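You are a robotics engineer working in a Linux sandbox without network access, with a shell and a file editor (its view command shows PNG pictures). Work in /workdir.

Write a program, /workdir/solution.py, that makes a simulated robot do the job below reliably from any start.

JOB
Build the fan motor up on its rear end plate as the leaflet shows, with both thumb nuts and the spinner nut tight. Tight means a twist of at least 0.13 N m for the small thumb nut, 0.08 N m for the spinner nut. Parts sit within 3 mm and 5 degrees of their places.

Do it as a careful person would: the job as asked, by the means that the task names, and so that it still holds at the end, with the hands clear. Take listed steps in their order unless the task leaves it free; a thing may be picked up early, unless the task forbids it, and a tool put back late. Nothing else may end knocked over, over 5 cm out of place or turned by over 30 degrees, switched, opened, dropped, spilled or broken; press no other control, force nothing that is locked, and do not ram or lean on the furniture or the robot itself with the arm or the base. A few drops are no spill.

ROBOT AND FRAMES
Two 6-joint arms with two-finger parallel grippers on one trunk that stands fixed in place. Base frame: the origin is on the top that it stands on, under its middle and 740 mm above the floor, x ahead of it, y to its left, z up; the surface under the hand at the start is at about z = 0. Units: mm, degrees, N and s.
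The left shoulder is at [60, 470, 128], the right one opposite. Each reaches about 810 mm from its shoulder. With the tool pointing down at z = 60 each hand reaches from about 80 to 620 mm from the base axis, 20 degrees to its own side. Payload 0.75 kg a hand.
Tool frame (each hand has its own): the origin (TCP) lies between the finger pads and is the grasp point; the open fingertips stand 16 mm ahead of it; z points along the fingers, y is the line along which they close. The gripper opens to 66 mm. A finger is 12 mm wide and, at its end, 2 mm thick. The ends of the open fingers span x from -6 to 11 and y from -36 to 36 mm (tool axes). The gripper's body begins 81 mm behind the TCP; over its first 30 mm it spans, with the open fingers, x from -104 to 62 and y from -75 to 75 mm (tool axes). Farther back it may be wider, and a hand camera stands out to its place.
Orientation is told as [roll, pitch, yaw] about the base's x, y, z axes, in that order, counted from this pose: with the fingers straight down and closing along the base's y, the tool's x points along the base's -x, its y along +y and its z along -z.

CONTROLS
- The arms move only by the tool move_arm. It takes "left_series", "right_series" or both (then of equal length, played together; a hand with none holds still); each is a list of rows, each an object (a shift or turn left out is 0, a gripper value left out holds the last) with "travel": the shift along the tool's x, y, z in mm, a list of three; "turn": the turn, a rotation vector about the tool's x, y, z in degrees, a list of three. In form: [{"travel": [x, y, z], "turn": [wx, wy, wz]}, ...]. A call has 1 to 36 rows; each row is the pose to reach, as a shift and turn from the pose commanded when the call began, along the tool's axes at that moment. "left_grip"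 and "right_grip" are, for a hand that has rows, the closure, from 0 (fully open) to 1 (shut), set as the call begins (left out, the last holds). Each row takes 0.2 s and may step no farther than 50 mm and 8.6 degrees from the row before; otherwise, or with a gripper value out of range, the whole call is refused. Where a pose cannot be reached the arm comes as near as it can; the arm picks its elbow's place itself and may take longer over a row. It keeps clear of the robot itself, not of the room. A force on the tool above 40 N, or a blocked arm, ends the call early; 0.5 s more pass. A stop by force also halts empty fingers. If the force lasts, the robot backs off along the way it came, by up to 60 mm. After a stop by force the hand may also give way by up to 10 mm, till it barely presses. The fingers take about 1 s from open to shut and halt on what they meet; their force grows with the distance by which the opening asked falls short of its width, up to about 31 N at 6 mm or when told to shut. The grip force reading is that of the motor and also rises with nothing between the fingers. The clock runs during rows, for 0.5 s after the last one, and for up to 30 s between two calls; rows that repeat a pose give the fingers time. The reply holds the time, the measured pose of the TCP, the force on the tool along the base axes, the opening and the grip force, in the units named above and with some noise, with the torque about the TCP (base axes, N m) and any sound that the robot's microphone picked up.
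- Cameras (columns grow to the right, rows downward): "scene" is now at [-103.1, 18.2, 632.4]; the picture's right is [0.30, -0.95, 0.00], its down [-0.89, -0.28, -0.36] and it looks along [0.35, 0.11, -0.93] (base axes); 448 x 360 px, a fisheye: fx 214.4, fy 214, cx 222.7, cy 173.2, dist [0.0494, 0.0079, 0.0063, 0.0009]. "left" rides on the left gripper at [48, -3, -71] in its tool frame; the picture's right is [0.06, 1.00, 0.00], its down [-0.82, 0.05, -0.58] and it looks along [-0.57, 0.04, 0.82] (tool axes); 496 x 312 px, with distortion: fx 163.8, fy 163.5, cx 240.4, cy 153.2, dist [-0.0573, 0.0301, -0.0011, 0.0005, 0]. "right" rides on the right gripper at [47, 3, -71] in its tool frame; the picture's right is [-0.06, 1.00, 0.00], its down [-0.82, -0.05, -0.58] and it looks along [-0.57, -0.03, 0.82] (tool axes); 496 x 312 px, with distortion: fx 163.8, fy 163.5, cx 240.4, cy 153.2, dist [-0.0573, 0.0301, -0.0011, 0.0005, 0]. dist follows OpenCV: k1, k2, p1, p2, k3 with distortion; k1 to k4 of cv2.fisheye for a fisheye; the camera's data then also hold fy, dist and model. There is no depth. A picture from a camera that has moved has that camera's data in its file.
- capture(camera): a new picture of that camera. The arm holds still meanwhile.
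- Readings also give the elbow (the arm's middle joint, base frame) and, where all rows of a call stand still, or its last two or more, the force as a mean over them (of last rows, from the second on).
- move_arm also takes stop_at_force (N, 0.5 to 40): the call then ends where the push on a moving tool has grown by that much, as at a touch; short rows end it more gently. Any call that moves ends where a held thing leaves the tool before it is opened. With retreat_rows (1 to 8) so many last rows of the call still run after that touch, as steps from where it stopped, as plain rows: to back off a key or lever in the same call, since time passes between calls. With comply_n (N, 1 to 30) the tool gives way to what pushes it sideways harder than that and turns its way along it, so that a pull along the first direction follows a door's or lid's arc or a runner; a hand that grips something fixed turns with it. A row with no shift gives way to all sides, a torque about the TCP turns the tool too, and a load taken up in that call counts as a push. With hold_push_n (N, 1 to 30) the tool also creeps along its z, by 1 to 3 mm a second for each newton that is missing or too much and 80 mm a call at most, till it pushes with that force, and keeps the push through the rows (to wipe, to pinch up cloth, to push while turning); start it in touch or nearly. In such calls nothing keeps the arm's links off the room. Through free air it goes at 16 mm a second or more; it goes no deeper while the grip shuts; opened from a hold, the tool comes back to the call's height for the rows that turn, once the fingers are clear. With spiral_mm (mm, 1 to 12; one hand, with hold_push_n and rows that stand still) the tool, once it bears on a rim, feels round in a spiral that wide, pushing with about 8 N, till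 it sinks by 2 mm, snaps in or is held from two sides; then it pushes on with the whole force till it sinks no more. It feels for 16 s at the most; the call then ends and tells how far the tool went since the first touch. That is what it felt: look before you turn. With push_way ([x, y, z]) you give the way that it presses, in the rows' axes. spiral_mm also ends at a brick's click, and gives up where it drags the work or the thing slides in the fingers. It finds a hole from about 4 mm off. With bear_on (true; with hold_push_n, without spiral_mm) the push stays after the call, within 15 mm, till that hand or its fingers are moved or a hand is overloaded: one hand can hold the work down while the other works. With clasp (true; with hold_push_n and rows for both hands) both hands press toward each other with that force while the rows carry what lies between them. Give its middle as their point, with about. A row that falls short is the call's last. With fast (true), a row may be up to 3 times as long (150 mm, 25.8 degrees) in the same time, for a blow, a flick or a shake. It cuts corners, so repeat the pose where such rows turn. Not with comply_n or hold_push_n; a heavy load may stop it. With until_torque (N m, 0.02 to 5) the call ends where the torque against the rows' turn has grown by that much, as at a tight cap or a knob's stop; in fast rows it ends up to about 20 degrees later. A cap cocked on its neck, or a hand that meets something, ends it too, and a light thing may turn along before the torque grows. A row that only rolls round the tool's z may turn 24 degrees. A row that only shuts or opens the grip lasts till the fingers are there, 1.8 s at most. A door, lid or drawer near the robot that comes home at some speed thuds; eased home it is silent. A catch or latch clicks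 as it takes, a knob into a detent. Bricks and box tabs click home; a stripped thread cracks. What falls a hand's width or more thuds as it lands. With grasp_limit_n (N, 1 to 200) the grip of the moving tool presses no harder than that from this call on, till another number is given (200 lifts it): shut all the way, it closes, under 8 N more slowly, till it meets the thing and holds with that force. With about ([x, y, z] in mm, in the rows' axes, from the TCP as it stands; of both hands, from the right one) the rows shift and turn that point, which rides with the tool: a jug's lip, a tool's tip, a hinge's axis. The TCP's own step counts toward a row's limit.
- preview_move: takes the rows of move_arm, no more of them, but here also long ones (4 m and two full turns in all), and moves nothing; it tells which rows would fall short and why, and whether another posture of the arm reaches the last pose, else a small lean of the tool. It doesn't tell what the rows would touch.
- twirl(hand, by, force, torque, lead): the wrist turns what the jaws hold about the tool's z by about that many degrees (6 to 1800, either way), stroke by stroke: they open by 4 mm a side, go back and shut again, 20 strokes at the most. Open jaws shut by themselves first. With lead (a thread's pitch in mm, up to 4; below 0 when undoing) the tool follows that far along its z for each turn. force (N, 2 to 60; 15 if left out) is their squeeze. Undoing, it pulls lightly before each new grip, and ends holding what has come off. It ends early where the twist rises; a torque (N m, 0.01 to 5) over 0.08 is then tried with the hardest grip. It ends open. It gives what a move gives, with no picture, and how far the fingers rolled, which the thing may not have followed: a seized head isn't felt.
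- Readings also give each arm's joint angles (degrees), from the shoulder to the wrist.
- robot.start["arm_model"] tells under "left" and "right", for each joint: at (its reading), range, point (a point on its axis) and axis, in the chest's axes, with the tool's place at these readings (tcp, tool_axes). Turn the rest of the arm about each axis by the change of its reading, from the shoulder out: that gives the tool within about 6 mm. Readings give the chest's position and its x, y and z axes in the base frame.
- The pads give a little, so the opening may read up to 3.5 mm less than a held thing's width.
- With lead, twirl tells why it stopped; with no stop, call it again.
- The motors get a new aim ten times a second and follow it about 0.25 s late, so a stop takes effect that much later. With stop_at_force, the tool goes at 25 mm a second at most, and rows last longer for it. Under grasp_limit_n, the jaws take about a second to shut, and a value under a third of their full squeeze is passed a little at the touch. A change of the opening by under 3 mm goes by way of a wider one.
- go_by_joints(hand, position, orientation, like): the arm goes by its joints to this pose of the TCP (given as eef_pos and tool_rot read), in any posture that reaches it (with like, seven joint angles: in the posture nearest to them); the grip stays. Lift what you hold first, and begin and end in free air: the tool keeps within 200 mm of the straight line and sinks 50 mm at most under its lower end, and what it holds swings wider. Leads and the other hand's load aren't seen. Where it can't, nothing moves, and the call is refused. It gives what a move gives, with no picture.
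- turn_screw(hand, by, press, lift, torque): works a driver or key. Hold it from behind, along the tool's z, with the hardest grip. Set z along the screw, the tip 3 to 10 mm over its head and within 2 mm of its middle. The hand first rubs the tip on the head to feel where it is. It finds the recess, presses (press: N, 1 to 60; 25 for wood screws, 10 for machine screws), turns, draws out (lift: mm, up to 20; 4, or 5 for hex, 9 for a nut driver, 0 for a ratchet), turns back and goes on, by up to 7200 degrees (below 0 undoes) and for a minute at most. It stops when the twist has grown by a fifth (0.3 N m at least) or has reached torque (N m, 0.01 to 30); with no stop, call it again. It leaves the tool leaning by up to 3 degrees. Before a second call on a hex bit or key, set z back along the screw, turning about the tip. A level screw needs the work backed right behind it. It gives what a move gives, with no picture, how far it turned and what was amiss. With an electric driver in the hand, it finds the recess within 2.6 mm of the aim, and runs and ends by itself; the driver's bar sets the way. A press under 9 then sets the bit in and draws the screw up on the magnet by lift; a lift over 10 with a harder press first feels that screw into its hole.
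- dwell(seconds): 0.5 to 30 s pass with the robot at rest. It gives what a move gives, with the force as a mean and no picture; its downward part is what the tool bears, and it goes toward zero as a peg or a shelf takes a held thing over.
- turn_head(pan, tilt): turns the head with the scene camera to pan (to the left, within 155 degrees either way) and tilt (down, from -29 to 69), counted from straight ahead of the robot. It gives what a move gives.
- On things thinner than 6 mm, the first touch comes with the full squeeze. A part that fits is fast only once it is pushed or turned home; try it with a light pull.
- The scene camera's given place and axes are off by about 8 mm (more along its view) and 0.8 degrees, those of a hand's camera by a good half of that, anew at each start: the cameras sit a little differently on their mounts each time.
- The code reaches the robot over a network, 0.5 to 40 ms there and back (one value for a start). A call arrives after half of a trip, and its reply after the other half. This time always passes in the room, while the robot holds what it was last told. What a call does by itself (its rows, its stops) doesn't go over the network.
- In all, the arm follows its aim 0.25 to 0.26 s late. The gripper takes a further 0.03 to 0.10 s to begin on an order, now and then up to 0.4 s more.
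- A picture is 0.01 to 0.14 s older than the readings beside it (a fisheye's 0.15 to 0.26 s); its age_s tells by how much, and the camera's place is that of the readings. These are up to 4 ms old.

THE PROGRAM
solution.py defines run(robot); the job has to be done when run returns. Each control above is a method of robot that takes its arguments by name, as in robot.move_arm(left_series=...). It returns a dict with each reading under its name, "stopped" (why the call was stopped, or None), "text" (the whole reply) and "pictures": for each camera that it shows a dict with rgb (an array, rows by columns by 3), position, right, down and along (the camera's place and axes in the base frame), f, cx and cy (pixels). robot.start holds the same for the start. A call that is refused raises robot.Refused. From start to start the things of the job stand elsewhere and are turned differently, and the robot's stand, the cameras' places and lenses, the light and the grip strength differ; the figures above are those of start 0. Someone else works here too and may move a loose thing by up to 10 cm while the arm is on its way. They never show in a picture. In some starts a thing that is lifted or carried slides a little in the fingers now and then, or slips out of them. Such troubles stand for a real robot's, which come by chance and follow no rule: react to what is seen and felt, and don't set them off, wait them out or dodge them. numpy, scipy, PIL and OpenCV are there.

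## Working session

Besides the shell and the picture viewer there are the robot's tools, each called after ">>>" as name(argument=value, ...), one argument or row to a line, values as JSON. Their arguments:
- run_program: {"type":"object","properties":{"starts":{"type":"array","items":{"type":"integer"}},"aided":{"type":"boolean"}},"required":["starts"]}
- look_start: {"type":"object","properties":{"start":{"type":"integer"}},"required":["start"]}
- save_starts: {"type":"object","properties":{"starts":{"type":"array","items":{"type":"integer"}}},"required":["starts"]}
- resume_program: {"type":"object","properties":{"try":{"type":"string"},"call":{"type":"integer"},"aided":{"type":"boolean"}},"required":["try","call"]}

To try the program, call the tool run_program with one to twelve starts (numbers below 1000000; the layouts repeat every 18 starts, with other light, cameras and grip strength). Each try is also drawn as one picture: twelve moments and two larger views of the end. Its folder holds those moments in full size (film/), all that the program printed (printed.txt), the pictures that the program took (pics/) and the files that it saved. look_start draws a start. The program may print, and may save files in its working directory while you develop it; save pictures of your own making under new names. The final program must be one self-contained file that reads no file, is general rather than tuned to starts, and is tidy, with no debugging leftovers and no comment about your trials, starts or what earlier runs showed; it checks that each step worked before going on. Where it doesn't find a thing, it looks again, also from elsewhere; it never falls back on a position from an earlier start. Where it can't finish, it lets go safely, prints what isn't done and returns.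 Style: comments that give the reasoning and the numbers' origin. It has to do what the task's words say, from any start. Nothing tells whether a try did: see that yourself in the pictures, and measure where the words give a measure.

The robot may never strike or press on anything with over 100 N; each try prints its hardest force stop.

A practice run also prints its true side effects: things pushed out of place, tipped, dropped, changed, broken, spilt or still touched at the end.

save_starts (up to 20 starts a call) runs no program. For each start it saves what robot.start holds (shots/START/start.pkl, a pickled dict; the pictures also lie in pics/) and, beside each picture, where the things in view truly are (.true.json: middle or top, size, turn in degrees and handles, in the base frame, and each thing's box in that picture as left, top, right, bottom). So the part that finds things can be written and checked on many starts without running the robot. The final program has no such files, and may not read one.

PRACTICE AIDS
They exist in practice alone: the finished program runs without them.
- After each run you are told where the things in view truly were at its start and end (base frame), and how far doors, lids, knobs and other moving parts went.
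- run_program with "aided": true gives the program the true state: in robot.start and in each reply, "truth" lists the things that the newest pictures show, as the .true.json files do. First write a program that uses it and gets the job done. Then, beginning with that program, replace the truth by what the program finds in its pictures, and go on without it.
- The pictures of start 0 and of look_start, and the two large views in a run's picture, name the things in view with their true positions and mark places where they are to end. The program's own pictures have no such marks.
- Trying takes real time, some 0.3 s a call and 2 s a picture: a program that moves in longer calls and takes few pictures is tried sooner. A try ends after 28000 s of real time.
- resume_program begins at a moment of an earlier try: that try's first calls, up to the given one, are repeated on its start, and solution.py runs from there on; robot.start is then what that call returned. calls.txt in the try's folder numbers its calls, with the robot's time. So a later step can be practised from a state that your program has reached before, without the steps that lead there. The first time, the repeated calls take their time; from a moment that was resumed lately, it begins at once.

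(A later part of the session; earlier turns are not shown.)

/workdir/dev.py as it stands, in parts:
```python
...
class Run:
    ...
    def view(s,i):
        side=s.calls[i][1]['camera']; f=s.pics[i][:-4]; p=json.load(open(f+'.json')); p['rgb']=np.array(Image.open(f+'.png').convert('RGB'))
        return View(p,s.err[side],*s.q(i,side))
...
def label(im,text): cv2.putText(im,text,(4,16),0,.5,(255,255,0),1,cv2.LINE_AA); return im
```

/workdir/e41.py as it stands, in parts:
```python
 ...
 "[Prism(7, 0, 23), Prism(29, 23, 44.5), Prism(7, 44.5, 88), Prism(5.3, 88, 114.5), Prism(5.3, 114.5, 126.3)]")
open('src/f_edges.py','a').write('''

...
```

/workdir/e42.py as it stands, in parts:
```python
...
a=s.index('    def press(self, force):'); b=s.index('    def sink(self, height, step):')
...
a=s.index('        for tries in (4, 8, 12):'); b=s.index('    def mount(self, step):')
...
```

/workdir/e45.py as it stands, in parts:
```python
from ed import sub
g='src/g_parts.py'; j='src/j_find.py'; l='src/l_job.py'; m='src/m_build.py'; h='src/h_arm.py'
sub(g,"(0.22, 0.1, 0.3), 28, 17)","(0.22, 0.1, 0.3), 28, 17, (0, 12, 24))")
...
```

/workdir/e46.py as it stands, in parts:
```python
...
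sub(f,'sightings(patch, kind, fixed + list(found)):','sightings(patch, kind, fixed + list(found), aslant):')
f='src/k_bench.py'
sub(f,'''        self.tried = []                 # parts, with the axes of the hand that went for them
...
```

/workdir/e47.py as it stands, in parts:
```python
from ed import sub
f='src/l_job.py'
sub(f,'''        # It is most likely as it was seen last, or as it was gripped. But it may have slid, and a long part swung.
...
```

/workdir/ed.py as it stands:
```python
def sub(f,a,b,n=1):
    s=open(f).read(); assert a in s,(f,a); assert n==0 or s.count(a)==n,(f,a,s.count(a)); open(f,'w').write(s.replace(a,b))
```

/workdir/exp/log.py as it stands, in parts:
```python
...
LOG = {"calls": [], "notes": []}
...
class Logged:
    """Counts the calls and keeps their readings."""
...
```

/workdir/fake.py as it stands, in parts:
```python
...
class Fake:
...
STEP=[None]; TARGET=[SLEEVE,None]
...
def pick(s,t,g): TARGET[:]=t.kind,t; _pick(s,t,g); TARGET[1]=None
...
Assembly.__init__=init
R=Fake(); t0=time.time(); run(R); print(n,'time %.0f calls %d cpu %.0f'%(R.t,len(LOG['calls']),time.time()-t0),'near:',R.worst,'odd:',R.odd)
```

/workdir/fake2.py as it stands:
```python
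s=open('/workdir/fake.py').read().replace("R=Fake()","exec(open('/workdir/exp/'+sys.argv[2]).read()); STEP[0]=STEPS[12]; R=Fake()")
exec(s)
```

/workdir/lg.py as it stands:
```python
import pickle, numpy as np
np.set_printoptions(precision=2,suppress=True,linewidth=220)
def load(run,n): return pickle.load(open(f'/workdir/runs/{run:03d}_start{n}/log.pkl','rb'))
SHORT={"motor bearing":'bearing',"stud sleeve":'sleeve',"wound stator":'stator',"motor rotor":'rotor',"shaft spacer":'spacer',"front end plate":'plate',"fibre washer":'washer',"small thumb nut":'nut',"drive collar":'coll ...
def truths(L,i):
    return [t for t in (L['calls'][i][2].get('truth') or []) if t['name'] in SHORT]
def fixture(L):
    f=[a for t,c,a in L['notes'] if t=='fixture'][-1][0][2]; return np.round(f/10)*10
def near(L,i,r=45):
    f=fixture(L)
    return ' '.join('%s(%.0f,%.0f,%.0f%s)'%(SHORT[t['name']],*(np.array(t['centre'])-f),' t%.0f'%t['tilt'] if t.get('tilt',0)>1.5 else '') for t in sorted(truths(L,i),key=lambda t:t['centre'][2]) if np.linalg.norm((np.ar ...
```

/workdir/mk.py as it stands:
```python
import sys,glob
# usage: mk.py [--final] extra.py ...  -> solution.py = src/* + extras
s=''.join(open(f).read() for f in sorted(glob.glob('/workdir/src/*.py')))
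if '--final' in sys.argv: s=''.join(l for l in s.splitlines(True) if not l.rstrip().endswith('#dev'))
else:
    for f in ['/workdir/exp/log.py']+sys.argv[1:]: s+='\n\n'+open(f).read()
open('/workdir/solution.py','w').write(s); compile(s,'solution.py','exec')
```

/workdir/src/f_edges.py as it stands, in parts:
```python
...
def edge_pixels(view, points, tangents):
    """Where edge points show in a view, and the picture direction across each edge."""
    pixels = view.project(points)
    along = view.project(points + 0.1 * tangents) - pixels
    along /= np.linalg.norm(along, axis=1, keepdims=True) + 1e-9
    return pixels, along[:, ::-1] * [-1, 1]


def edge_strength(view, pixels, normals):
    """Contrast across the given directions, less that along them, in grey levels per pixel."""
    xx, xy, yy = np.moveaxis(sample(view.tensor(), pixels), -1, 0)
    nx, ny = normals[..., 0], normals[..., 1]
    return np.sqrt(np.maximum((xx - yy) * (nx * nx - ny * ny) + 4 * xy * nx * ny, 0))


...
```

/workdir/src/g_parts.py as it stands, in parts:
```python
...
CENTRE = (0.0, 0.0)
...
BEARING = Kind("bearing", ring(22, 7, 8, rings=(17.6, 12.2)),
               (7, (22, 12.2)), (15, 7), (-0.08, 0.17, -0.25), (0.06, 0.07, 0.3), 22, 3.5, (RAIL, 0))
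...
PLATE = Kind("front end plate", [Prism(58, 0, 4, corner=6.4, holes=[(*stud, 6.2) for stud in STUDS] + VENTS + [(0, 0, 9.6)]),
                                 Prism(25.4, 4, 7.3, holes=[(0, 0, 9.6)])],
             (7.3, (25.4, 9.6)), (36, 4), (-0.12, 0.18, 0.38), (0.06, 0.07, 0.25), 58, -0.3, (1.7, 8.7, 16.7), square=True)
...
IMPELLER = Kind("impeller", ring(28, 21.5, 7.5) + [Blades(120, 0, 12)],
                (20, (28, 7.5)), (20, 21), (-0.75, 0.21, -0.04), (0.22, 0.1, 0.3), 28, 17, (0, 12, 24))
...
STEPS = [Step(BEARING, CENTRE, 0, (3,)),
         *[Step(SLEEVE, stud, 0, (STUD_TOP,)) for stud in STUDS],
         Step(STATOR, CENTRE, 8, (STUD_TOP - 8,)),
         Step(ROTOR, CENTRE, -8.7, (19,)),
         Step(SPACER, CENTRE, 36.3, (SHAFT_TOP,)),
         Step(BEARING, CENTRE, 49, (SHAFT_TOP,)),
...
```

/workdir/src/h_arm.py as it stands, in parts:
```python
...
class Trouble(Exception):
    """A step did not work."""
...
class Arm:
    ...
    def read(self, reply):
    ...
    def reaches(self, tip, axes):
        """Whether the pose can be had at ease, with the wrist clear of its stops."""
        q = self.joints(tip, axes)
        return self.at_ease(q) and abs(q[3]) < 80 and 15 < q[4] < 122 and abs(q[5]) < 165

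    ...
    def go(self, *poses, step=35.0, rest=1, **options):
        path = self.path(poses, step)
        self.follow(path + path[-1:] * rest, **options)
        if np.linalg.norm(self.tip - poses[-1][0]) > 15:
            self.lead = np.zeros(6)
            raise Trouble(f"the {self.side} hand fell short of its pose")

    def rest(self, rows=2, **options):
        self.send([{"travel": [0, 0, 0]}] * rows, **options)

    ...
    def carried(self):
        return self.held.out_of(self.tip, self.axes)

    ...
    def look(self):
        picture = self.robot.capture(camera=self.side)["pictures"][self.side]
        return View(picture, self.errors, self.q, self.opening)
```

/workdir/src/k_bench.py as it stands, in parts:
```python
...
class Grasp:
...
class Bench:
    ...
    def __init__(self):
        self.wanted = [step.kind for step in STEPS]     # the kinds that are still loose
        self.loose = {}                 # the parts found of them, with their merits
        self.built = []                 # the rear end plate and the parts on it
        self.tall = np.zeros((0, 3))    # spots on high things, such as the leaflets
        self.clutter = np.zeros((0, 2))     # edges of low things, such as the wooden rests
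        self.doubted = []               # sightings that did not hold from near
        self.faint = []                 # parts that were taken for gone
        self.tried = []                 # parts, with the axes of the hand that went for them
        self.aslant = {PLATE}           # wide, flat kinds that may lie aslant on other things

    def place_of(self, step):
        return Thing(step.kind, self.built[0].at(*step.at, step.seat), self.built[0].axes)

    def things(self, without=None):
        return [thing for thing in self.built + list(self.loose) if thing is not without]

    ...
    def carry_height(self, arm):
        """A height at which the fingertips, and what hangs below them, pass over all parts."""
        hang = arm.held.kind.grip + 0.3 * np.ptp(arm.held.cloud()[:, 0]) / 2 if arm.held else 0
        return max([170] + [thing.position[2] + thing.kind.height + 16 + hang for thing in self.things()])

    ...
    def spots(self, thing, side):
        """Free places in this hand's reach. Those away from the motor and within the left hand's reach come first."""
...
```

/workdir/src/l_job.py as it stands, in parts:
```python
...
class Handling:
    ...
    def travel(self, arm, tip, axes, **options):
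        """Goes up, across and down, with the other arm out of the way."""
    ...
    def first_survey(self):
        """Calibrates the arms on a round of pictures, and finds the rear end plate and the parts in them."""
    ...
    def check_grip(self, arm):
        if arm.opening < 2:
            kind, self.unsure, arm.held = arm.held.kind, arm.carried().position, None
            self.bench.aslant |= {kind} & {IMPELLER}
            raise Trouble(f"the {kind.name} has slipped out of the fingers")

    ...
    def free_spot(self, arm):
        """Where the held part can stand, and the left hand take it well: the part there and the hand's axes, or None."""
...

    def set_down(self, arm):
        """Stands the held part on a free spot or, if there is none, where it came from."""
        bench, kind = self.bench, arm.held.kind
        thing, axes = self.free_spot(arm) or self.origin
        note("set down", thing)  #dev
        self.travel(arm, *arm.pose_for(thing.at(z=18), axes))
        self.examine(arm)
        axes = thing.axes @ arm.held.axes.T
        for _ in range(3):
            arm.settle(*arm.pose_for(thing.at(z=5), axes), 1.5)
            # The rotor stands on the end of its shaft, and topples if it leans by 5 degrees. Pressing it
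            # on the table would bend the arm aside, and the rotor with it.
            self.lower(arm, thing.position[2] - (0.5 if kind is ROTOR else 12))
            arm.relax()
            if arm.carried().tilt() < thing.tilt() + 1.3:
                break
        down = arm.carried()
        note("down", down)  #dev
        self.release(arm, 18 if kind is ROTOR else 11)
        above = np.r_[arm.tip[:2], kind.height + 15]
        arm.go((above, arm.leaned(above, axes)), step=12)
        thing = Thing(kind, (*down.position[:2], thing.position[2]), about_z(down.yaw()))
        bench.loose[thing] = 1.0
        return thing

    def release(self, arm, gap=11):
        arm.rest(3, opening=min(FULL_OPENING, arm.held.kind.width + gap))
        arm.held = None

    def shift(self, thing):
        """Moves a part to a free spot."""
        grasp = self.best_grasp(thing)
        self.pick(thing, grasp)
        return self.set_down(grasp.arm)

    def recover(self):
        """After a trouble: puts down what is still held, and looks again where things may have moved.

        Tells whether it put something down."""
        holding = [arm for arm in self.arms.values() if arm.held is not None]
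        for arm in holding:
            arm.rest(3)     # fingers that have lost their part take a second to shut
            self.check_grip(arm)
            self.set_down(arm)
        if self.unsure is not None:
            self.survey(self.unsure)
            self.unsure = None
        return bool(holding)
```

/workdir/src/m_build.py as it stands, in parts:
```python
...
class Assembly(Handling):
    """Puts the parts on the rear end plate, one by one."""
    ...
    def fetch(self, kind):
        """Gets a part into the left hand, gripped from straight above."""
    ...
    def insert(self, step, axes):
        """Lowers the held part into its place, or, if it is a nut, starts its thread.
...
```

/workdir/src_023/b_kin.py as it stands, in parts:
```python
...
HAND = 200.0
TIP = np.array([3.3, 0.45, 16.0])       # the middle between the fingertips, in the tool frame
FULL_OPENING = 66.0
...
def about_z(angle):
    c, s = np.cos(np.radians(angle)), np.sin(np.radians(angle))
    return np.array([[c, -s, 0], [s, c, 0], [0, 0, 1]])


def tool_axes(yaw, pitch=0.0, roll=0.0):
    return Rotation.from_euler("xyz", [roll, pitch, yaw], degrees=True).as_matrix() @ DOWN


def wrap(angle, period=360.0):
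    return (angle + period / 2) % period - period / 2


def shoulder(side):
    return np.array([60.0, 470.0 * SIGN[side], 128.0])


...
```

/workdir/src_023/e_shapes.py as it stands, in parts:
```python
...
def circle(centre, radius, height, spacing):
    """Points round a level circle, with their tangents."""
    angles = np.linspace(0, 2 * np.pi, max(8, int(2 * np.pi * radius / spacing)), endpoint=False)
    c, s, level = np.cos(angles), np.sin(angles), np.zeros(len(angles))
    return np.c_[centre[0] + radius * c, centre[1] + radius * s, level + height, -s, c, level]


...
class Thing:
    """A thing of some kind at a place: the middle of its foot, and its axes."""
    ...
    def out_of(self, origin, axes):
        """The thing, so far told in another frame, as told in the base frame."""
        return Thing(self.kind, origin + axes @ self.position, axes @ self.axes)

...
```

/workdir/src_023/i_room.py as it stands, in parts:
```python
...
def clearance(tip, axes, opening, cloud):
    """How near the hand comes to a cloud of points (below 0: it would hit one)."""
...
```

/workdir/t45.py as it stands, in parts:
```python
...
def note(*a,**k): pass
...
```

```bash
cd /workdir; cat > e48.py <<'EOF'
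from ed import sub
open('src/f_edges.py','a').write('''

def circle_score(thing, view, diameter, height):
    """How well a level circle round a thing's axis shows as an edge (0 to 1)."""
    rim = circle(CENTRE, diameter / 2, height, 1.0)
    strength = edge_strength(view, *edge_pixels(view, rim[:, :3] @ thing.axes.T + thing.position, rim[:, 3:] @ thing.axes.T))
    return np.mean(strength / (strength + 6))
''')
f='src/k_bench.py'
sub(f,'''        self.aslant = {PLATE}           # wide, flat kinds that may lie aslant on other things
''','''        self.fallen = set()             # the kinds that have slipped out of the fingers

    @property
    def aslant(self):
        """The wide, flat kinds that may lie aslant on other things."""
        return {PLATE} | (self.fallen & {IMPELLER})
''')
open(f,'a').write('''
    def leaning_spot(self, arm, pitch, height):
        """A free spot where the hand can lean far with its tips at a height: the spot, the hand's yaw, and its room."""
        # The hand's body comes within 20 mm of the table, so the wooden rests are in its way too.
        obstacles = np.vstack([self.obstacles()] + [np.insert(self.clutter, 2, z, axis=1) for z in (9, 26)])
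        tree, high, best = KDTree(obstacles), self.carry_height(arm) + 20, (None, None, -np.inf)
        for spot in self.spots(Thing(arm.held.kind, arm.carried().position), arm.side)[:200:4]:
            near = obstacles[tree.query_ball_point(np.r_[spot, 60], 300)]
            for yaw in range(0, 360, 20):
                poses = [(np.r_[spot, z], tool_axes(yaw, part * pitch))
                         for z, part in [(height, 1), (110, 1), (high, 1), (high, 0.5), (high, 0), (height, 0)]]
                if all(arm.reaches(*pose) for pose in poses):
                    # The forearm stays above the line from the wrist to the shoulder.
                    tip, axes = poses[0]
                    forearm = np.linspace(tip - axes[:, 2] * (HAND + TIP[2]), shoulder(arm.side), 20)[:10]
                    room = min(tree.query(forearm)[0].min() - 45, *[clearance(*pose, FULL_OPENING, near) for pose in poses])
                    best = max(best, (spot, yaw, room), key=lambda option: option[2])
            if best[2] > 25:
                break
        if best[2] < 3:
            raise Trouble(f"there is no room to turn the {arm.held.kind.name} over")
        return best
''')
f='src/l_job.py'
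sub(f,'self.bench.aslant |= {kind} & {IMPELLER}','self.bench.fallen.add(kind)')
sub(f,'''    def set_down(self, arm):
        """Stands the held part on a free spot or, if there is none, where it came from."""''','''    def set_down(self, arm, where=None):
        """Stands the held part at a given place, else on a free spot or, if there is none, where it came from."""''')
sub(f,'thing, axes = self.free_spot(arm) or self.origin','thing, axes = where or self.free_spot(arm) or self.origin')
sub(f,'''    def recover(self):
''','''    def upside_down(self, arm):
        """Whether the held part is the front plate, and has fallen so that its bearing's pocket faces up."""
        # The pocket's rim scores 0.59 or more, the same circle on the side with the boss 0.36 at most.
        return (arm.held.kind is PLATE and PLATE in self.bench.fallen
                and circle_score(arm.carried(), arm.look(), BEARING.width, 4) > 0.48)

    def turn_over(self, arm):
        """Turns the held front plate over.

        It is gripped anew with the hand leaning one way, and let go just above the table with the hand leaning the
        other way. It is then 20 degrees past upright, and tips over. Both leans are as far as the hand's body allows."""
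        bench, forth, back, height = self.bench, 36, -74, 60
        spot, yaw, room = bench.leaning_spot(arm, forth, 4)
        level = about_z(arm.held.out_of(np.zeros(3), tool_axes(yaw)).yaw())
        plate = self.set_down(arm, (Thing(PLATE, (*spot, min(PLATE.feet)), level), tool_axes(yaw)))
        axes = tool_axes(yaw + wrap(plate.yaw() - yaw, 90), forth)
        self.pick(plate, Grasp(arm, axes, FULL_OPENING, False, room, room))
        spot, yaw, _ = bench.leaning_spot(arm, back, height)
        note("tip at", spot, yaw, _, room)  #dev
        above, upright, tipped = np.r_[spot, bench.carry_height(arm) + 20], tool_axes(yaw), tool_axes(yaw, back)
        self.travel(arm, above, upright)
        arm.go((above, tipped), (np.r_[spot, 110], tipped))
        arm.go((np.r_[spot, height], tipped), step=10, rest=2)
        note("tipped", arm.tip, arm.carried(), arm.q, arm.opening, arm.look() and "")  #dev
        self.release(arm)
        self.unsure = above
        arm.rest(3)
        arm.go((above, tipped), (above, upright))

    def recover(self):
''')
f='src/m_build.py'
sub(f,'''            self.pick(thing, grasp)
            # The impeller needs''','''            self.pick(thing, grasp)
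            if grasp.direct and self.upside_down(self.left):
                self.turn_over(self.left)
                raise Trouble(f"the {kind.name} had to be turned over")
            # The impeller needs''')
EOF
PYTHONPATH=/workdir python e48.py
cat > exp/flip.py <<'EOF'
def _build(self):
    self.first_survey()
    bench = self.bench
    def guarded(f):
        for _ in range(3):
            try:
                self.recover()
                return f()
            except Lost:
                raise
            except Trouble as t:
                print("T", t); note("TROUBLE", str(t))
        raise Trouble("gave up")
    bench.fallen.add(PLATE)
    def first():
        self.fetch(PLATE); self.turn_over(self.left)
    guarded(first)
    note("STEP", "turned once")
    guarded(lambda: self.fetch(PLATE))
    note("STEP", "held upright")
    self.leave = lambda: None
Assembly.build = _build
_run = run
def run(robot):
    _run(robot)
    raise RuntimeError("experiment only")
EOF
cat > fakeflip.py <<'EOF'
s=open('/workdir/fake.py').read()
s=s[:s.rindex('R=Fake()')]
exec(s)
R=Fake(); J=Assembly(Logged(R)); J.first_survey(); b=J.bench
for st in STEPS[:9]:
    b.built.append(b.place_of(st)); t=[t for t in b.loose if t.kind is st.kind]
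    if t: del b.loose[t[0]]
STEP[0]=STEPS[9]; t0=time.time()
J.fetch(PLATE); J.turn_over(J.left)
print(n,'cpu %.0f'%(time.time()-t0),[ (t,a[:4]) for t,c,a in LOG['notes'] if t=='tip at'],[a[2].round() for t,c,a in LOG['notes'] if t=='tipped'],R.worst,R.odd)
EOF
(for n in 0 10 6; do timeout 40 python fakeflip.py $n 2>&1 | tail -3 | cut -c1-300; done) & (for n in 13 4 2; do timeout 40 python fakeflip.py $n 2>&1 | tail -3| cut -c1-300; done); wait
```

```text
13 cpu 2 [('tip at', [array([320., 340.]), 240, np.float64(34.01004436079136), np.float64(25.132746137906267)])] [array([  -8.,   28.,  117.,   50.,   97., -152.])] {} {}
0 cpu 3 [('tip at', [array([330., 370.]), 260, np.float64(26.061930029835047), np.float64(16.15033561370771)])] [array([ -19.,   23.,  127.,   57.,   90., -154.])] {('front end plate', 'seen', 'left'): -2.0, ('front end plate', 'shut', 'left'): -0.7} {}
4 cpu 1 [('tip at', [array([420., 380.]), 240, 40.0, 40.0])] [array([ -11.,   41.,   89.,   50.,  108., -143.])] {} {}
10 cpu 2 [('tip at', [array([190., 210.]), 20, np.float64(28.165859498437257), np.float64(30.455678368947176)])] [array([101.,  24., 124., -56.,  92., 153.])] {} {}
2 cpu 2 [('tip at', [array([400., 370.]), 260, np.float64(26.45181563367629), np.float64(26.131126789789526)])] [array([ -15.,   30.,  111.,   60.,   92., -146.])] {} {}
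6 cpu 1 [('tip at', [array([170., 200.]), 20, np.float64(31.246750134098832), np.float64(25.20268923153417)])] [array([104.,  26., 120., -53.,  94., 152.])] {} {}
```

```bash
cd /workdir; python mk.py exp/flip.py; tail -3 solution.py
```

```text
def run(robot):
    _run(robot)
    raise RuntimeError("experiment only")
```

>>> run_program(
  starts=[121,0,6,2,119],
  aided=true,
)

```text
start 121: the program crashed; ended at 386 s after 225 calls; force stops 0; side effects: fm front is still touched; picture: runs/035_start121/film.png
truly, at the start (base frame, mm): motor bearing middle [276.0, 199.0, 21.0], turned -67.0 degrees; motor bearing middle [255.0, 249.0, 21.0], turned -67.0 degrees; stud sleeve middle [211.0, 6.0, 8.0], turned -15.0 degrees; stud sleeve middle [168.0, -87.0, 8.0], turned 135.0 degrees; stud sleeve middle [377.0, 52.0, 8.0], turned 34.0 degrees; wound stator middle [108.0, 101.0, 18.0], turned -44.0 degrees; motor rotor middle [151.0, -335.0, 64.0], turned -1.0 degrees; front end plate middle [361.0, 333.0, 5.0], turned 178.0 degrees; fibre washer middle [381.0, 222.0, 18.0], turned -94.0 degrees; fibre washer middle [345.0, 224.0, 18.0], turned -94.0 degrees; drive collar middle [329.0, -24.0, 5.0], turned -171.0 degrees; fan impeller middle [335.0, -125.0, 11.0], turned -84.0 degrees; small thumb nut middle [137.0, 34.0, 7.0], turned 173.0 degrees; small thumb nut middle [229.0, -168.0, 7.0], turned -162.0 degrees; spinner nut middle [346.0, -277.0, 12.0], turned 178.0 degrees; bearing rest middle [266.0, 224.0, 9.0], turned -67.0 degrees
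truly, at the end (base frame, mm): motor bearing middle [276.0, 199.0, 21.0], turned -67.0 degrees; motor bearing middle [255.0, 249.0, 21.0], turned -67.0 degrees; stud sleeve middle [211.0, 6.0, 8.0], turned -15.0 degrees; stud sleeve middle [168.0, -87.0, 8.0], turned 135.0 degrees; stud sleeve middle [377.0, 52.0, 8.0], turned 34.0 degrees; wound stator middle [108.0, 101.0, 18.0], turned -44.0 degrees; motor rotor middle [151.0, -335.0, 64.0], turned -1.0 degrees; front end plate middle [337.0, 361.0, 27.0], turned -121.0 degrees; fibre washer middle [381.0, 222.0, 18.0], turned -94.0 degrees; fibre washer middle [345.0, 224.0, 18.0], turned -94.0 degrees; drive collar middle [329.0, -24.0, 5.0], turned -171.0 degrees; fan impeller middle [335.0, -125.0, 11.0], turned -84.0 degrees; small thumb nut middle [229.0, -168.0, 7.0], turned -162.0 degrees; spinner nut middle [346.0, -277.0, 12.0], turned 178.0 degrees; bearing rest middle [266.0, 224.0, 9.0], turned -67.0 degrees; parts rest middle [360.0, 173.0, 9.0], turned -94.0 degrees
T the front end plate had to be turned over
Traceback (most recent call last):
  File "solution.py", line 2101, in run
    raise RuntimeError("experiment only")
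RuntimeError: experiment only

start 0: the program crashed; ended at 389 s after 226 calls; force stops 0; side effects: fm front is still touched; picture: runs/035_start0/film.png
truly, at the start (base frame, mm): motor bearing middle [121.0, 87.0, 21.0], turned -92.0 degrees; motor bearing middle [123.0, 141.0, 21.0], turned -92.0 degrees; stud sleeve middle [184.0, 20.0, 8.0], turned 19.0 degrees; stud sleeve middle [172.0, 82.0, 8.0], turned 125.0 degrees; stud sleeve middle [158.0, -55.0, 8.0], turned -5.0 degrees; stud sleeve middle [267.0, 443.0, 8.0], turned -149.0 degrees; wound stator middle [425.0, 357.0, 18.0], turned 90.0 degrees; motor rotor middle [343.0, -190.0, 64.0], turned 70.0 degrees; shaft spacer middle [216.0, 44.0, 7.0], turned -60.0 degrees; front end plate middle [374.0, 105.0, 9.0], turned -38.0 degrees; fibre washer middle [365.0, 280.0, 18.0], turned -69.0 degrees; fibre washer middle [331.0, 267.0, 18.0], turned -69.0 degrees; drive collar middle [437.0, 11.0, 5.0], turned 72.0 degrees; fan impeller middle [413.0, -85.0, 11.0], turned -91.0 degrees; small thumb nut middle [241.0, 223.0, 7.0], turned -146.0 degrees; small thumb nut middle [366.0, 22.0, 7.0], turned -139.0 degrees
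truly, at the end (base frame, mm): stud sleeve middle [184.0, 20.0, 8.0], turned 19.0 degrees; stud sleeve middle [158.0, -55.0, 8.0], turned -5.0 degrees; stud sleeve middle [267.0, 443.0, 8.0], turned -149.0 degrees; wound stator middle [425.0, 357.0, 18.0], turned 90.0 degrees; motor rotor middle [343.0, -190.0, 64.0], turned 70.0 degrees; shaft spacer middle [216.0, 44.0, 7.0], turned -60.0 degrees; front end plate middle [336.0, 398.0, 28.0], turned 11.0 degrees; fibre washer middle [365.0, 280.0, 18.0], turned -69.0 degrees; fibre washer middle [331.0, 267.0, 18.0], turned -69.0 degrees; drive collar middle [437.0, 11.0, 5.0], turned 72.0 degrees; fan impeller middle [413.0, -85.0, 11.0], turned -91.0 degrees; small thumb nut middle [366.0, 22.0, 7.0], turned -139.0 degrees; spinner nut middle [197.0, -98.0, 12.0], turned -109.0 degrees; parts rest middle [366.0, 227.0, 9.0], turned -69.0 degrees; wide wedge middle [261.0, -334.0, 26.0], turned -90.0 degrees; wide wedge middle [297.0, -334.0, 26.0], turned -90.0 degrees
T the front end plate had to be turned over
Traceback (most recent call last):
  File "solution.py", line 2101, in run
    raise RuntimeError("experiment only")
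RuntimeError: experiment only

start 6: the program crashed; ended at 398 s after 224 calls; force stops 0; side effects: none; picture: runs/035_start6/film.png
truly, at the start (base frame, mm): motor bearing middle [213.0, 39.0, 21.0], turned -97.0 degrees; motor bearing middle [219.0, 92.0, 21.0], turned -97.0 degrees; stud sleeve middle [195.0, -46.0, 8.0], turned -32.0 degrees; stud sleeve middle [367.0, 74.0, 8.0], turned 15.0 degrees; stud sleeve middle [218.0, 198.0, 8.0], turned 127.0 degrees; wound stator middle [319.0, 254.0, 18.0], turned 161.0 degrees; motor rotor middle [365.0, -1.0, 64.0], turned -67.0 degrees; shaft spacer middle [241.0, 294.0, 7.0], turned 65.0 degrees; front end plate middle [174.0, -77.0, 19.0], turned -159.0 degrees; fibre washer middle [428.0, 220.0, 18.0], turned -90.0 degrees; fibre washer middle [392.0, 220.0, 18.0], turned -90.0 degrees; drive collar middle [176.0, -184.0, 5.0], turned 67.0 degrees; fan impeller middle [389.0, -131.0, 11.0], turned -95.0 degrees; small thumb nut middle [172.0, -92.0, 7.0], turned -78.0 degrees; spinner nut middle [525.0, -217.0, 12.0], turned 7.0 degrees; rotor block middle [275.0, -95.0, 13.0], turned -90.0 degrees
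truly, at the end (base frame, mm): 
T stopped in row 6 (left hand): the held thing left the tool; the commanded pose is now the measured one
T the front end plate has slipped out of the fingers
T stopped in row 6 (left hand): the held thing left the tool; the commanded pose is now the measured one
Stopped, as gave up. Not done: bearing, sleeve, sleeve, stator, rotor, red spacer, bearing, sleeve, sleeve, front end plate, washer, washer, thumb nut, thumb nut, blue collar, impeller, spinner nut
Traceback (most recent call last):
  File "solution.py", line 2101, in run
    raise RuntimeError("experiment only")
RuntimeError: experiment only

start 2: the program crashed; ended at 408 s after 244 calls; force stops 0; side effects: fm front is still touched; picture: runs/035_start2/film.png
truly, at the start (base frame, mm): motor bearing middle [253.0, 178.0, 21.0], turned -109.0 degrees; motor bearing middle [270.0, 229.0, 21.0], turned -109.0 degrees; stud sleeve middle [168.0, 139.0, 8.0], turned 88.0 degrees; stud sleeve middle [264.0, 60.0, 8.0], turned 42.0 degrees; stud sleeve middle [404.0, 75.0, 8.0], turned 46.0 degrees; wound stator middle [389.0, 3.0, 18.0], turned 64.0 degrees; motor rotor middle [127.0, 54.0, 64.0], turned 7.0 degrees; shaft spacer middle [325.0, 301.0, 7.0], turned -128.0 degrees; front end plate middle [224.0, 333.0, 5.0], turned 76.0 degrees; fibre washer middle [406.0, 241.0, 18.0], turned -92.0 degrees; fibre washer middle [370.0, 242.0, 18.0], turned -92.0 degrees; drive collar middle [449.0, -250.0, 5.0], turned -14.0 degrees; fan impeller middle [415.0, -138.0, 11.0], turned -92.0 degrees; small thumb nut middle [389.0, -281.0, 7.0], turned 118.0 degrees; spinner nut middle [255.0, 15.0, 12.0], turned -70.0 degrees; rotor block middle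 [275.0, -95.0, 13.0], turned -90.0 degrees
truly, at the end (base frame, mm): motor bearing middle [270.0, 229.0, 21.0], turned -109.0 degrees; stud sleeve middle [264.0, 60.0, 8.0], turned 42.0 degrees; wound stator middle [389.0, 3.0, 18.0], turned 64.0 degrees; motor rotor middle [127.0, 54.0, 64.0], turned 7.0 degrees; shaft spacer middle [325.0, 301.0, 7.0], turned -128.0 degrees; front end plate middle [429.0, 351.0, 26.0], turned 60.0 degrees; fibre washer middle [370.0, 242.0, 18.0], turned -92.0 degrees; fan impeller middle [415.0, -138.0, 11.0], turned -92.0 degrees; spinner nut middle [255.0, 15.0, 12.0], turned -70.0 degrees; parts rest middle [386.0, 192.0, 9.0], turned -92.0 degrees; wide wedge middle [261.0, -384.0, 26.0], turned -90.0 degrees; bearing rest middle [261.0, 204.0, 9.0], turned -109.0 degrees; wide wedge middle [297.0, -384.0, 26.0], turned -90.0 degrees; wide wedge middle [261.0, -346.0, 26.0], turned -90.0 degrees; wide wedge middle [297.0, -346.0, 26.0], turned -90.0 degrees; wide wedge middle [333.0, -384.0, 26.0], turned -90.0 degrees
T the front end plate had to be turned over
Traceback (most recent call last):
  File "solution.py", line 2101, in run
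    raise RuntimeError("experiment only")
RuntimeError: experiment only

start 119: the program crashed; ended at 387 s after 227 calls; force stops 0; side effects: fm front is still touched; picture: runs/035_start119/film.png
truly, at the start (base frame, mm): motor bearing middle [175.0, 168.0, 21.0], turned -89.0 degrees; motor bearing middle [173.0, 222.0, 21.0], turned -89.0 degrees; stud sleeve middle [192.0, 82.0, 8.0], turned 128.0 degrees; wound stator middle [259.0, 196.0, 18.0], turned -81.0 degrees; motor rotor middle [139.0, -147.0, 64.0], turned -52.0 degrees; shaft spacer middle [324.0, 54.0, 7.0], turned 91.0 degrees; front end plate middle [376.0, 306.0, 5.0], turned -2.0 degrees; fibre washer middle [342.0, 220.0, 18.0], turned -90.0 degrees; drive collar middle [245.0, 97.0, 5.0], turned 93.0 degrees; fan impeller middle [345.0, -94.0, 11.0], turned -81.0 degrees; small thumb nut middle [188.0, -35.0, 7.0], turned -117.0 degrees; spinner nut middle [249.0, -200.0, 12.0], turned 152.0 degrees; stator leaflet middle [509.0, -540.0, 133.0], turned -90.0 degrees; wide wedge middle [211.0, -384.0, 26.0], turned -90.0 degrees; wide wedge block middle [265.0, -365.0, 9.0], turned -90.0 degrees; wide wedge middle [211.0, -346.0, 26.0], turned -90.0 degrees
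truly, at the end (base frame, mm): motor bearing middle [173.0, 222.0, 21.0], turned -89.0 degrees; wound stator middle [259.0, 196.0, 18.0], turned -81.0 degrees; motor rotor middle [139.0, -147.0, 64.0], turned -52.0 degrees; shaft spacer middle [324.0, 54.0, 7.0], turned 91.0 degrees; front end plate middle [362.0, 357.0, 26.0], turned 59.0 degrees; fibre washer middle [378.0, 220.0, 18.0], turned -90.0 degrees; fan impeller middle [345.0, -94.0, 11.0], turned -81.0 degrees; small thumb nut middle [188.0, -35.0, 7.0], turned -117.0 degrees; spinner nut middle [249.0, -200.0, 12.0], turned 152.0 degrees; parts rest middle [360.0, 170.0, 9.0], turned -90.0 degrees; wide wedge middle [247.0, -384.0, 26.0], turned -90.0 degrees; wide wedge middle [283.0, -384.0, 26.0], turned -90.0 degrees; wide wedge middle [247.0, -346.0, 26.0], turned -90.0 degrees; wide wedge middle [319.0, -384.0, 26.0], turned -90.0 degrees; wide wedge middle [283.0, -346.0, 26.0], turned -90.0 degrees; wide wedge middle [319.0, -346.0, 26.0], turned -90.0 degrees
T the front end plate had to be turned over
Traceback (most recent call last):
  File "solution.py", line 2101, in run
    raise RuntimeError("experiment only")
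RuntimeError: experiment only
```

```bash
cd /workdir; python mk.py --final; for d in runs/035_start*; do echo == $d; grep -v '^\.' $d/log.txt | grep -v -E " (found|fixture|seen|set down) " | cut -c1-170; done
```

```text
== runs/035_start0
90 154s pick plate(373.1 104.2 6.8 y52 t7.5) left yaw -38 lean 8 room -0.7 merit -1.5 open 66
100 170s shut [-0.18  0.12  0.03] 57.00 31.10
102 172s held plate(-0.3 0.0 0.7 y90) [-0.69 -0.07 -0.18] 0.64 57.00 plate(-1.0 -0.1 0.5 y90 t6.7)
106 181s held plate(-1.0 -0.1 0.5 y90 t6.7) [ 0.84 -0.05 -0.06] 0.35 56.90 plate(-0.2 -0.1 0.5 y90 t7.6)
110 187s down plate(330.9 368.5 5.2 y-170 t0.5)
112 190s pick plate(330.9 368.5 1.7 y-170) left yaw 100 lean 36 room 13.5 merit 13.5 open 66
121 202s shut [ 1.18 -0.17  0.46] 56.80 30.80
123 204s held plate(-2.1 0.0 2.3 y90 t36.0) [-0.08  0.17 -0.09] 0.79 56.80 plate(-2.2 0.2 2.2 y90 t35.9)
123 204s tip at [330. 370.] 260 24.78 13.46
128 219s tipped [328.56 368.61  59.38] plate(328.3 365.9 60.9 y-10 t69.8) [ -18.64   22.9   127.56   57.34   89.38 -157.05] 56.80 
131 226s STEP turned once
151 259s pick plate(327.9 386.1 6.0 y84 t0.6) left yaw -6 lean 1 room 40.0 merit 10.1 open 66
163 284s shut [-0.11 -0.35  0.08] 57.20 30.70
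165 286s held plate(-0.1 0.0 0.8 y90) [ 0.41 -0.12  0.07] 0.58 57.20 plate(0.3 -0.1 0.9 y90 t0.7)
169 294s held plate(0.3 -0.1 0.9 y90 t0.7) [0.22 0.15 0.15] 0.63 57.20 plate(0.6 0.0 1.0 y90 t0.9)
173 298s down plate(191.0 179.9 5.3 y150)
175 300s pick plate(191.0 179.9 1.7 y150) left yaw 60 lean 36 room 15.9 merit 15.9 open 66
183 312s shut [-0.24  0.58  0.03] 56.90 31.20
185 314s held plate(-0.1 0.0 0.8 y90 t36.2) [-0.13  0.28 -0.25] 0.71 56.90 plate(-0.3 0.3 0.6 y90 t35.4)
185 314s tip at [340. 370.] 280 26.00 15.93
190 327s tipped [340.36 369.17  59.34] plate(340.7 368.6 59.4 y10 t70.6) [ -22.89   16.98  140.02   71.94   79.79 -160.37] 56.90 
193 333s TROUBLE the front end plate had to be turned over
213 366s pick plate(336.3 395.9 1.7 y101) left yaw 11 lean 0 room 29.0 merit 9.7 open 66
223 387s shut [-0.31 -0.22 -0.16] 57.40 31.00
225 389s held plate(-0.3 0.0 -0.5 y90) [ 0.15 -0.04 -0.12] 0.66 57.40 plate(-0.2 -0.0 -0.6 y90)
226 389s STEP held upright
226 389s END 0
== runs/035_start119
90 154s pick plate(385.4 302.4 1.7 y88) left yaw -92 lean 0 room 40.0 merit 9.7 open 66
100 169s shut [-0.64 -0.78  0.14] 57.00 31.30
102 170s held plate(0.8 0.0 -0.2 y0) [-0.12  0.32 -0.26] 0.69 57.00 plate(0.7 0.3 -0.4 y0 t0.5)
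106 178s held plate(0.7 0.3 -0.4 y0 t0.5) [ 0.26  0.01 -0.31] 0.66 57.00 plate(0.9 0.3 -0.7 y0 t1.0)
110 183s down plate(310.2 330.1 2.5 y-161)
112 185s pick plate(310.2 330.1 1.7 y-161) left yaw 19 lean 36 room 26.2 merit 26.2 open 66
124 204s shut [0.09 0.35 1.2 ] 57.00 32.70
126 206s held plate(-1.9 0.0 3.0 y0 t36.2) [ 0.62  0.26 -0.07] 0.82 57.00 plate(-1.3 0.3 2.9 y0 t36.4)
126 206s tip at [310. 330.] 260 29.33 26.20
131 218s tipped [310.7  329.54  60.66] plate(310.4 326.4 61.1 y-99 t69.2) [ -11.08   20.18  133.4    58.61   87.84 -156.09] 57.00 
134 225s STEP turned once
153 256s pick plate(317.8 346.7 7.4 y161 t0.6) left yaw -19 lean 1 room 40.0 merit 10.1 open 66
162 274s shut [-0.09  1.68 -0.45] 57.20 32.10
164 275s held plate(-0.6 0.0 0.2 y-1) [-0.23 -0.05  0.21] 0.55 57.20 plate(-0.9 -0.1 0.4 y1 t1.3)
168 287s held plate(-0.9 -0.1 0.4 y1 t1.3) [-0.14  0.55  0.14] 0.58 57.20 plate(-1.0 0.5 0.6 y0 t1.1)
171 290s down plate(410.0 378.4 7.1 y19)
173 292s pick plate(410.0 378.4 1.7 y19) left yaw -161 lean 36 room 24.4 merit 24.4 open 66
184 310s shut [-0.8   1.26  0.08] 57.10 32.00
186 311s held plate(-0.2 0.0 0.8 y0 t36.0) [ 0.57  0.42 -0.71] 0.75 57.10 plate(0.4 0.4 0.1 y0 t35.5)
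186 311s tip at [360. 330.] 240 26.70 24.36
190 322s tipped [358.66 330.31  59.35] plate(359.0 330.1 59.0 y-120 t70.7) [  -4.01   32.3   107.5    47.39  100.98 -148.23] 57.10 
193 328s TROUBLE the front end plate had to be turned over
212 360s pick plate(370.9 353.1 1.7 y150) left yaw -30 lean 0 room 40.0 merit 9.9 open 66
224 385s shut [-1.33 -1.41  0.  ] 56.70 32.30
226 387s held plate(-0.4 0.0 -0.3 y0) [ 0.45  0.13 -0.26] 0.63 56.70 plate(0.0 0.1 -0.6 y1 t0.8)
227 387s STEP held upright
227 387s END 0
== runs/035_start121
91 157s pick plate(356.8 337.0 1.7 y89) left yaw -91 lean 0 room 34.4 merit 9.5 open 66
103 176s shut [-0.23 -0.67  0.61] 57.10 33.00
105 177s held plate(0.7 0.0 1.0 y0) [-0.12 -0.01  0.16] 0.69 57.10 plate(0.5 -0.0 1.2 y0)
109 188s held plate(0.5 -0.0 1.2 y0) [ 0.37  0.07 -0.05] 0.71 57.10 plate(0.9 0.1 1.1 y0 t0.6)
114 193s down plate(329.4 319.9 0.4 y-80)
116 196s pick plate(329.4 319.9 1.7 y-80) left yaw 100 lean 36 room 26.1 merit 26.1 open 66
126 211s shut [ 0.26 -0.68 -0.36] 57.10 32.60
128 212s held plate(-2.4 0.0 2.1 y0 t35.9) [0.49 0.1  0.42] 0.83 57.10 plate(-1.9 0.1 2.5 y0 t35.7)
128 212s tip at [330. 340.] 240 39.53 26.10
133 228s tipped [329.31 339.58  58.57] plate(327.9 337.0 59.7 y-121 t70.3) [  -7.55   29.01  114.07   52.64   96.29 -154.56] 57.10 
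136 234s STEP turned once
155 266s pick plate(338.5 351.4 1.7 y145) left yaw -35 lean 0 room 30.0 merit 9.8 open 66
164 285s shut [-0.18 -0.76  0.69] 57.20 32.80
166 287s held plate(0.3 0.0 0.4 y0) [ 0.03 -0.29 -0.33] 0.58 57.20 plate(0.3 -0.3 0.0 y1)
170 294s held plate(0.3 -0.3 0.0 y1) [0.38 0.26 0.07] 0.62 57.20 plate(0.7 -0.0 0.1 y0 t1.0)
174 299s down plate(309.4 329.6 4.4 y-120)
176 301s pick plate(309.4 329.6 1.7 y-120) left yaw 60 lean 36 room 25.4 merit 25.4 open 66
184 312s shut [-0.1  -0.26 -0.52] 57.20 33.40
186 314s held plate(-0.3 0.0 -0.0 y0 t36.2) [ 0.22  0.01 -0.17] 0.76 57.20 plate(-0.1 0.0 -0.2 y-0 t35.7)
186 314s tip at [320. 340.] 240 40.00 25.35
191 328s tipped [319.3  339.76  58.72] plate(319.4 339.9 58.9 y-122 t70.1) [  -7.91   27.88  116.63   52.55   95.57 -155.82] 57.20 
194 335s TROUBLE the front end plate had to be turned over
213 366s pick plate(332.3 364.8 1.7 y150) left yaw -30 lean 0 room 38.5 merit 10.1 open 66
222 384s shut [-1.07 -1.87 -1.02] 57.20 32.80
224 386s held plate(0.0 0.0 -0.7 y-0) [ 0.22 -0.27 -0.12] 0.63 57.20 plate(0.2 -0.3 -0.8 y0 t0.7)
225 386s STEP held upright
225 386s END 0
== runs/035_start2
90 156s pick plate(218.2 335.3 1.7 y166) left yaw -14 lean 12 room 34.3 merit 4.1 open 66
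99 171s shut [-0.86  0.34 -0.51] 57.20 24.20
101 173s held plate(-1.2 0.0 1.4 y0 t12.0) [ 0.08 -0.04  0.17] 0.62 57.20 plate(-1.1 -0.0 1.6 y-0 t11.0)
103 177s held plate(-1.1 -0.0 1.6 y-0 t11.0) [-0.1   0.13  0.31] 0.71 57.20 plate(-1.2 0.1 1.9 y0 t11.5)
108 182s down plate(360.2 389.8 -0.5 y-180)
110 184s pick plate(360.2 389.8 1.7 y-180) left yaw 0 lean 0 room 36.3 merit 10.0 open 66
121 200s shut [-0.65 -0.36 -0.61] 57.50 24.50
123 202s held plate(-0.7 0.0 0.6 y0) [0.41 0.16 0.28] 0.64 57.50 plate(-0.2 0.2 0.9 y0 t0.6)
126 205s held plate(-0.2 0.2 0.9 y0 t0.6) [-0.06  0.02  0.05] 0.64 57.50 plate(-0.3 0.2 0.9 y0 t0.8)
131 210s down plate(360.6 389.8 -0.4 y180)
133 212s pick plate(360.6 389.8 1.7 y180) left yaw -0 lean 36 room 25.8 merit 25.8 open 66
142 226s shut [-0.13 -0.38 -0.77] 57.10 23.90
144 227s held plate(-2.3 0.0 2.9 y0 t36.1) [-0.4   0.1   0.45] 0.78 57.10 plate(-2.7 0.1 3.4 y-0 t36.3)
144 227s tip at [420. 350.] 280 27.76 25.81
149 240s tipped [419.89 350.67  60.01] plate(420.7 346.8 61.7 y-80 t69.9) [ -14.11   23.96  123.89   77.91   77.02 -150.32] 57.10 
152 246s STEP turned once
171 277s pick plate(414.1 380.9 1.7 y11) left yaw 11 lean 0 room 40.0 merit 9.8 open 66
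181 297s shut [-0.34 -0.71 -0.46] 57.30 23.80
183 299s held plate(-0.5 0.0 -0.8 y-180) [ 0.    0.09 -0.09] 0.59 57.30 plate(-0.5 0.1 -0.9 y180 t0.5)
187 308s held plate(-0.5 0.1 -0.9 y180 t0.5) [0.17 0.13 0.06] 0.59 57.30 plate(-0.3 0.2 -0.8 y180)
191 313s down plate(419.6 340.4 3.3 y120)
193 315s pick plate(419.6 340.4 1.7 y120) left yaw 120 lean 36 room 16.5 merit 16.5 open 66
203 330s shut [ 0.29 -0.22 -0.61] 57.60 23.50
205 332s held plate(-0.4 0.0 -0.0 y-180 t36.1) [ 0.51 -0.09  0.09] 0.72 57.60 plate(0.1 -0.1 0.1 y-180 t35.9)
205 332s tip at [410. 330.] 240 25.85 16.51
210 349s tipped [409.76 329.88  59.8 ] plate(409.7 329.9 59.7 y60 t70.1) [  -4.44   38.67   93.62   54.31  101.19 -144.23] 57.60 
213 355s TROUBLE the front end plate had to be turned over
232 387s pick plate(424.2 355.4 1.7 y150) left yaw -30 lean 0 room 40.0 merit 10.1 open 66
241 406s shut [ 0.28 -0.51 -0.77] 57.40 23.50
243 408s held plate(0.5 0.0 0.7 y0) [-0.24  0.07  0.15] 0.62 57.40 plate(0.3 0.1 0.9 y0 t0.6)
244 408s STEP held upright
244 408s END 0
== runs/035_start6
90 156s pick plate(171.1 -76.9 15.8 y111 t3.5) left yaw -69 lean 3 room 9.4 merit 9.2 open 66
102 176s shut [-0.95 -0.85 -1.2 ] 57.20 24.70
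104 177s held plate(0.5 0.0 -0.5 y-0) [-1.21 -0.01 -0.6 ] 0.59 57.20 plate(-0.8 -0.0 -1.1 y-0)
108 189s held plate(-0.8 -0.0 -1.1 y-0) [ 0.32  0.15 -0.47] 0.65 57.20 plate(-0.4 0.1 -1.5 y-0)
113 194s down plate(418.5 350.5 0.6 y-40)
115 196s pick plate(418.5 350.5 1.7 y-40) left yaw 140 lean 36 room 34.8 merit 34.8 open 66
127 216s shut [0.07 0.21 0.26] 56.90 25.30
129 218s held plate(-2.8 0.0 4.0 y0 t35.9) [-0.05  0.09  0.47] 0.83 56.90 plate(-2.8 0.1 4.4 y1 t35.9)
129 218s tip at [420. 350.] 280 29.35 34.79
134 234s tipped [421.52 349.57  58.93] plate(422.5 344.6 60.4 y-79 t70.1) [ -15.     24.2   123.74   79.12   78.41 -148.16] 56.90 
137 240s STEP turned once
156 271s pick plate(416.8 373.0 1.7 y9) left yaw 9 lean 0 room 40.0 merit 10.0 open 66
168 294s shut [-0.81 -0.35 -1.02] 57.40 24.80
170 296s held plate(-0.9 0.0 -1.3 y-180) [ 0.07 -0.16 -0.28] 0.57 57.40 plate(-0.8 -0.2 -1.6 y-180)
173 305s held plate(-0.8 -0.2 -1.6 y-180) [0.49 0.21 5.04] 0.51 57.40 plate(-0.3 0.0 3.4 y179 t0.6)
177 309s down plate(411.9 310.5 2.6 y60)
179 312s pick plate(411.9 310.5 1.7 y60) left yaw 60 lean 36 room 21.4 merit 21.4 open 66
191 331s shut [-0.73 -0.66 -1.23] 57.30 24.70
192 333s TROUBLE stopped in row 6 (left hand): the held thing left the tool; the commanded pose is now the measured one
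193 334s TROUBLE the front end plate has slipped out of the fingers
212 366s pick plate(412.8 311.4 1.7 y60) left yaw -30 lean 0 room 17.8 merit 9.2 open 66
220 384s shut [-0.22  0.01 -0.15] 57.40 24.30
221 386s TROUBLE stopped in row 6 (left hand): the held thing left the tool; the commanded pose is now the measured one
221 386s GAVE UP gave up
224 398s END 0
```

```bash
cd /workdir; rm -rf src_bak_0010; cp -r src src_bak_0010; cat > t67.py <<'EOF'
from dev import *
rows=[]
for n in (0,2,119,121,6):
    R=Run(35,n); ims=[]; P=[c for t,c,a in R.notes if t=='seen']
    picks=[(c,a) for t,c,a in R.notes if t=='pick']; marks=[c for t,c,a in R.notes if t=='tipped']
    cs=[P[0]]+[[c for c in P if c>m][0] for m in marks]
    for c in cs:
        v=R.view(c); ims.append(label(cv2.resize(v.rgb[55:165,185:305].astype(np.uint8),(240,220)),'%d/%d'%(n,c)))
    rows.append(np.vstack(ims+[ims[0]*0]*(3-len(ims))))
Image.fromarray(np.hstack(rows)).save('v.png')
ims=[]
for n in (119,120,122,123,124,125,126,127):
    im=np.array(Image.open(f'runs/034_start{n}/film.png').convert('RGB')); h,w=im.shape[:2]
    ims.append(label(cv2.resize(im[int(h*.58):],(800,int(800*.42*h/w))),str(n)))
Image.fromarray(np.vstack([np.hstack(ims[k:k+2]) for k in range(0,8,2)])).save('v2.png')
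EOF
(timeout 100 python fake.py 10 2>&1 | tail -3 | cut -c1-250) & python t67.py; wait; python mk.py --final; python -c "
import runpy; g=runpy.run_path('solution.py'); print(callable(g['run']))"; grep -n -E "note\(|#dev|open\(|pickle|truth|traceback" solution.py; grep -n -i -E "#.*\b(trial|start [0-9]|run [0-9]|earlier run)" solution.py; awk 'length>130' solution.py | wc -l; diff runs/034_start119/solution.py solution.py | grep -E '^[<>]' | cut -c1-150 | grep -v "^> *$" | head -30
```

```text
The thumb nut could not be proved tight.
The thumb nut could not be proved tight.
10 time 1548 calls 1214 cpu 26 near: {('thumb nut', 'tug', 'left'): -0.8, ('spinner nut', 'tug', 'left'): -0.6, ('spinner nut', 'press', 'left'): -2.9} odd: {}
True
0
> def circle_score(thing, view, diameter, height):
>     """How well a level circle round a thing's axis shows as an edge (0 to 1)."""
>     rim = circle(CENTRE, diameter / 2, height, 1.0)
>     strength = edge_strength(view, *edge_pixels(view, rim[:, :3] @ thing.axes.T + thing.position, rim[:, 3:] @ thing.axes.T))
>     return np.mean(strength / (strength + 6))
<         self.aslant = {PLATE}           # wide, flat kinds that may lie aslant on other things
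>         self.fallen = set()             # the kinds that have slipped out of the fingers
>     @property
>     def aslant(self):
>         """The wide, flat kinds that may lie aslant on other things."""
>         return {PLATE} | (self.fallen & {IMPELLER})
>     def leaning_spot(self, arm, pitch, height):
>         """A free spot where the hand can lean far with its tips at a height: the spot, the hand's yaw, and its room."""
>         # The hand's body comes within 20 mm of the table, so the wooden rests are in its way too.
>         obstacles = np.vstack([self.obstacles()] + [np.insert(self.clutter, 2, z, axis=1) for z in (9, 26)])
>         tree, high, best = KDTree(obstacles), self.carry_height(arm) + 20, (None, None, -np.inf)
>         for spot in self.spots(Thing(arm.held.kind, arm.carried().position), arm.side)[:200:4]:
>             near = obstacles[tree.query_ball_point(np.r_[spot, 60], 300)]
>             for yaw in range(0, 360, 20):
>                 poses = [(np.r_[spot, z], tool_axes(yaw, part * pitch))
>                          for z, part in [(height, 1), (110, 1), (high, 1), (high, 0.5), (high, 0), (height, 0)]]
>                 if all(arm.reaches(*pose) for pose in poses):
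>                     # The forearm stays above the line from the wrist to the shoulder.
>                     tip, axes = poses[0]
>                     forearm = np.linspace(tip - axes[:, 2] * (HAND + TIP[2]), shoulder(arm.side), 20)[:10]
>                     room = min(tree.query(forearm)[0].min() - 45, *[clearance(*pose, FULL_OPENING, near) for pose in poses])
>                     best = max(best, (spot, yaw, room), key=lambda option: option[2])
>             if best[2] > 25:
>                 break
>         if best[2] < 3:
```

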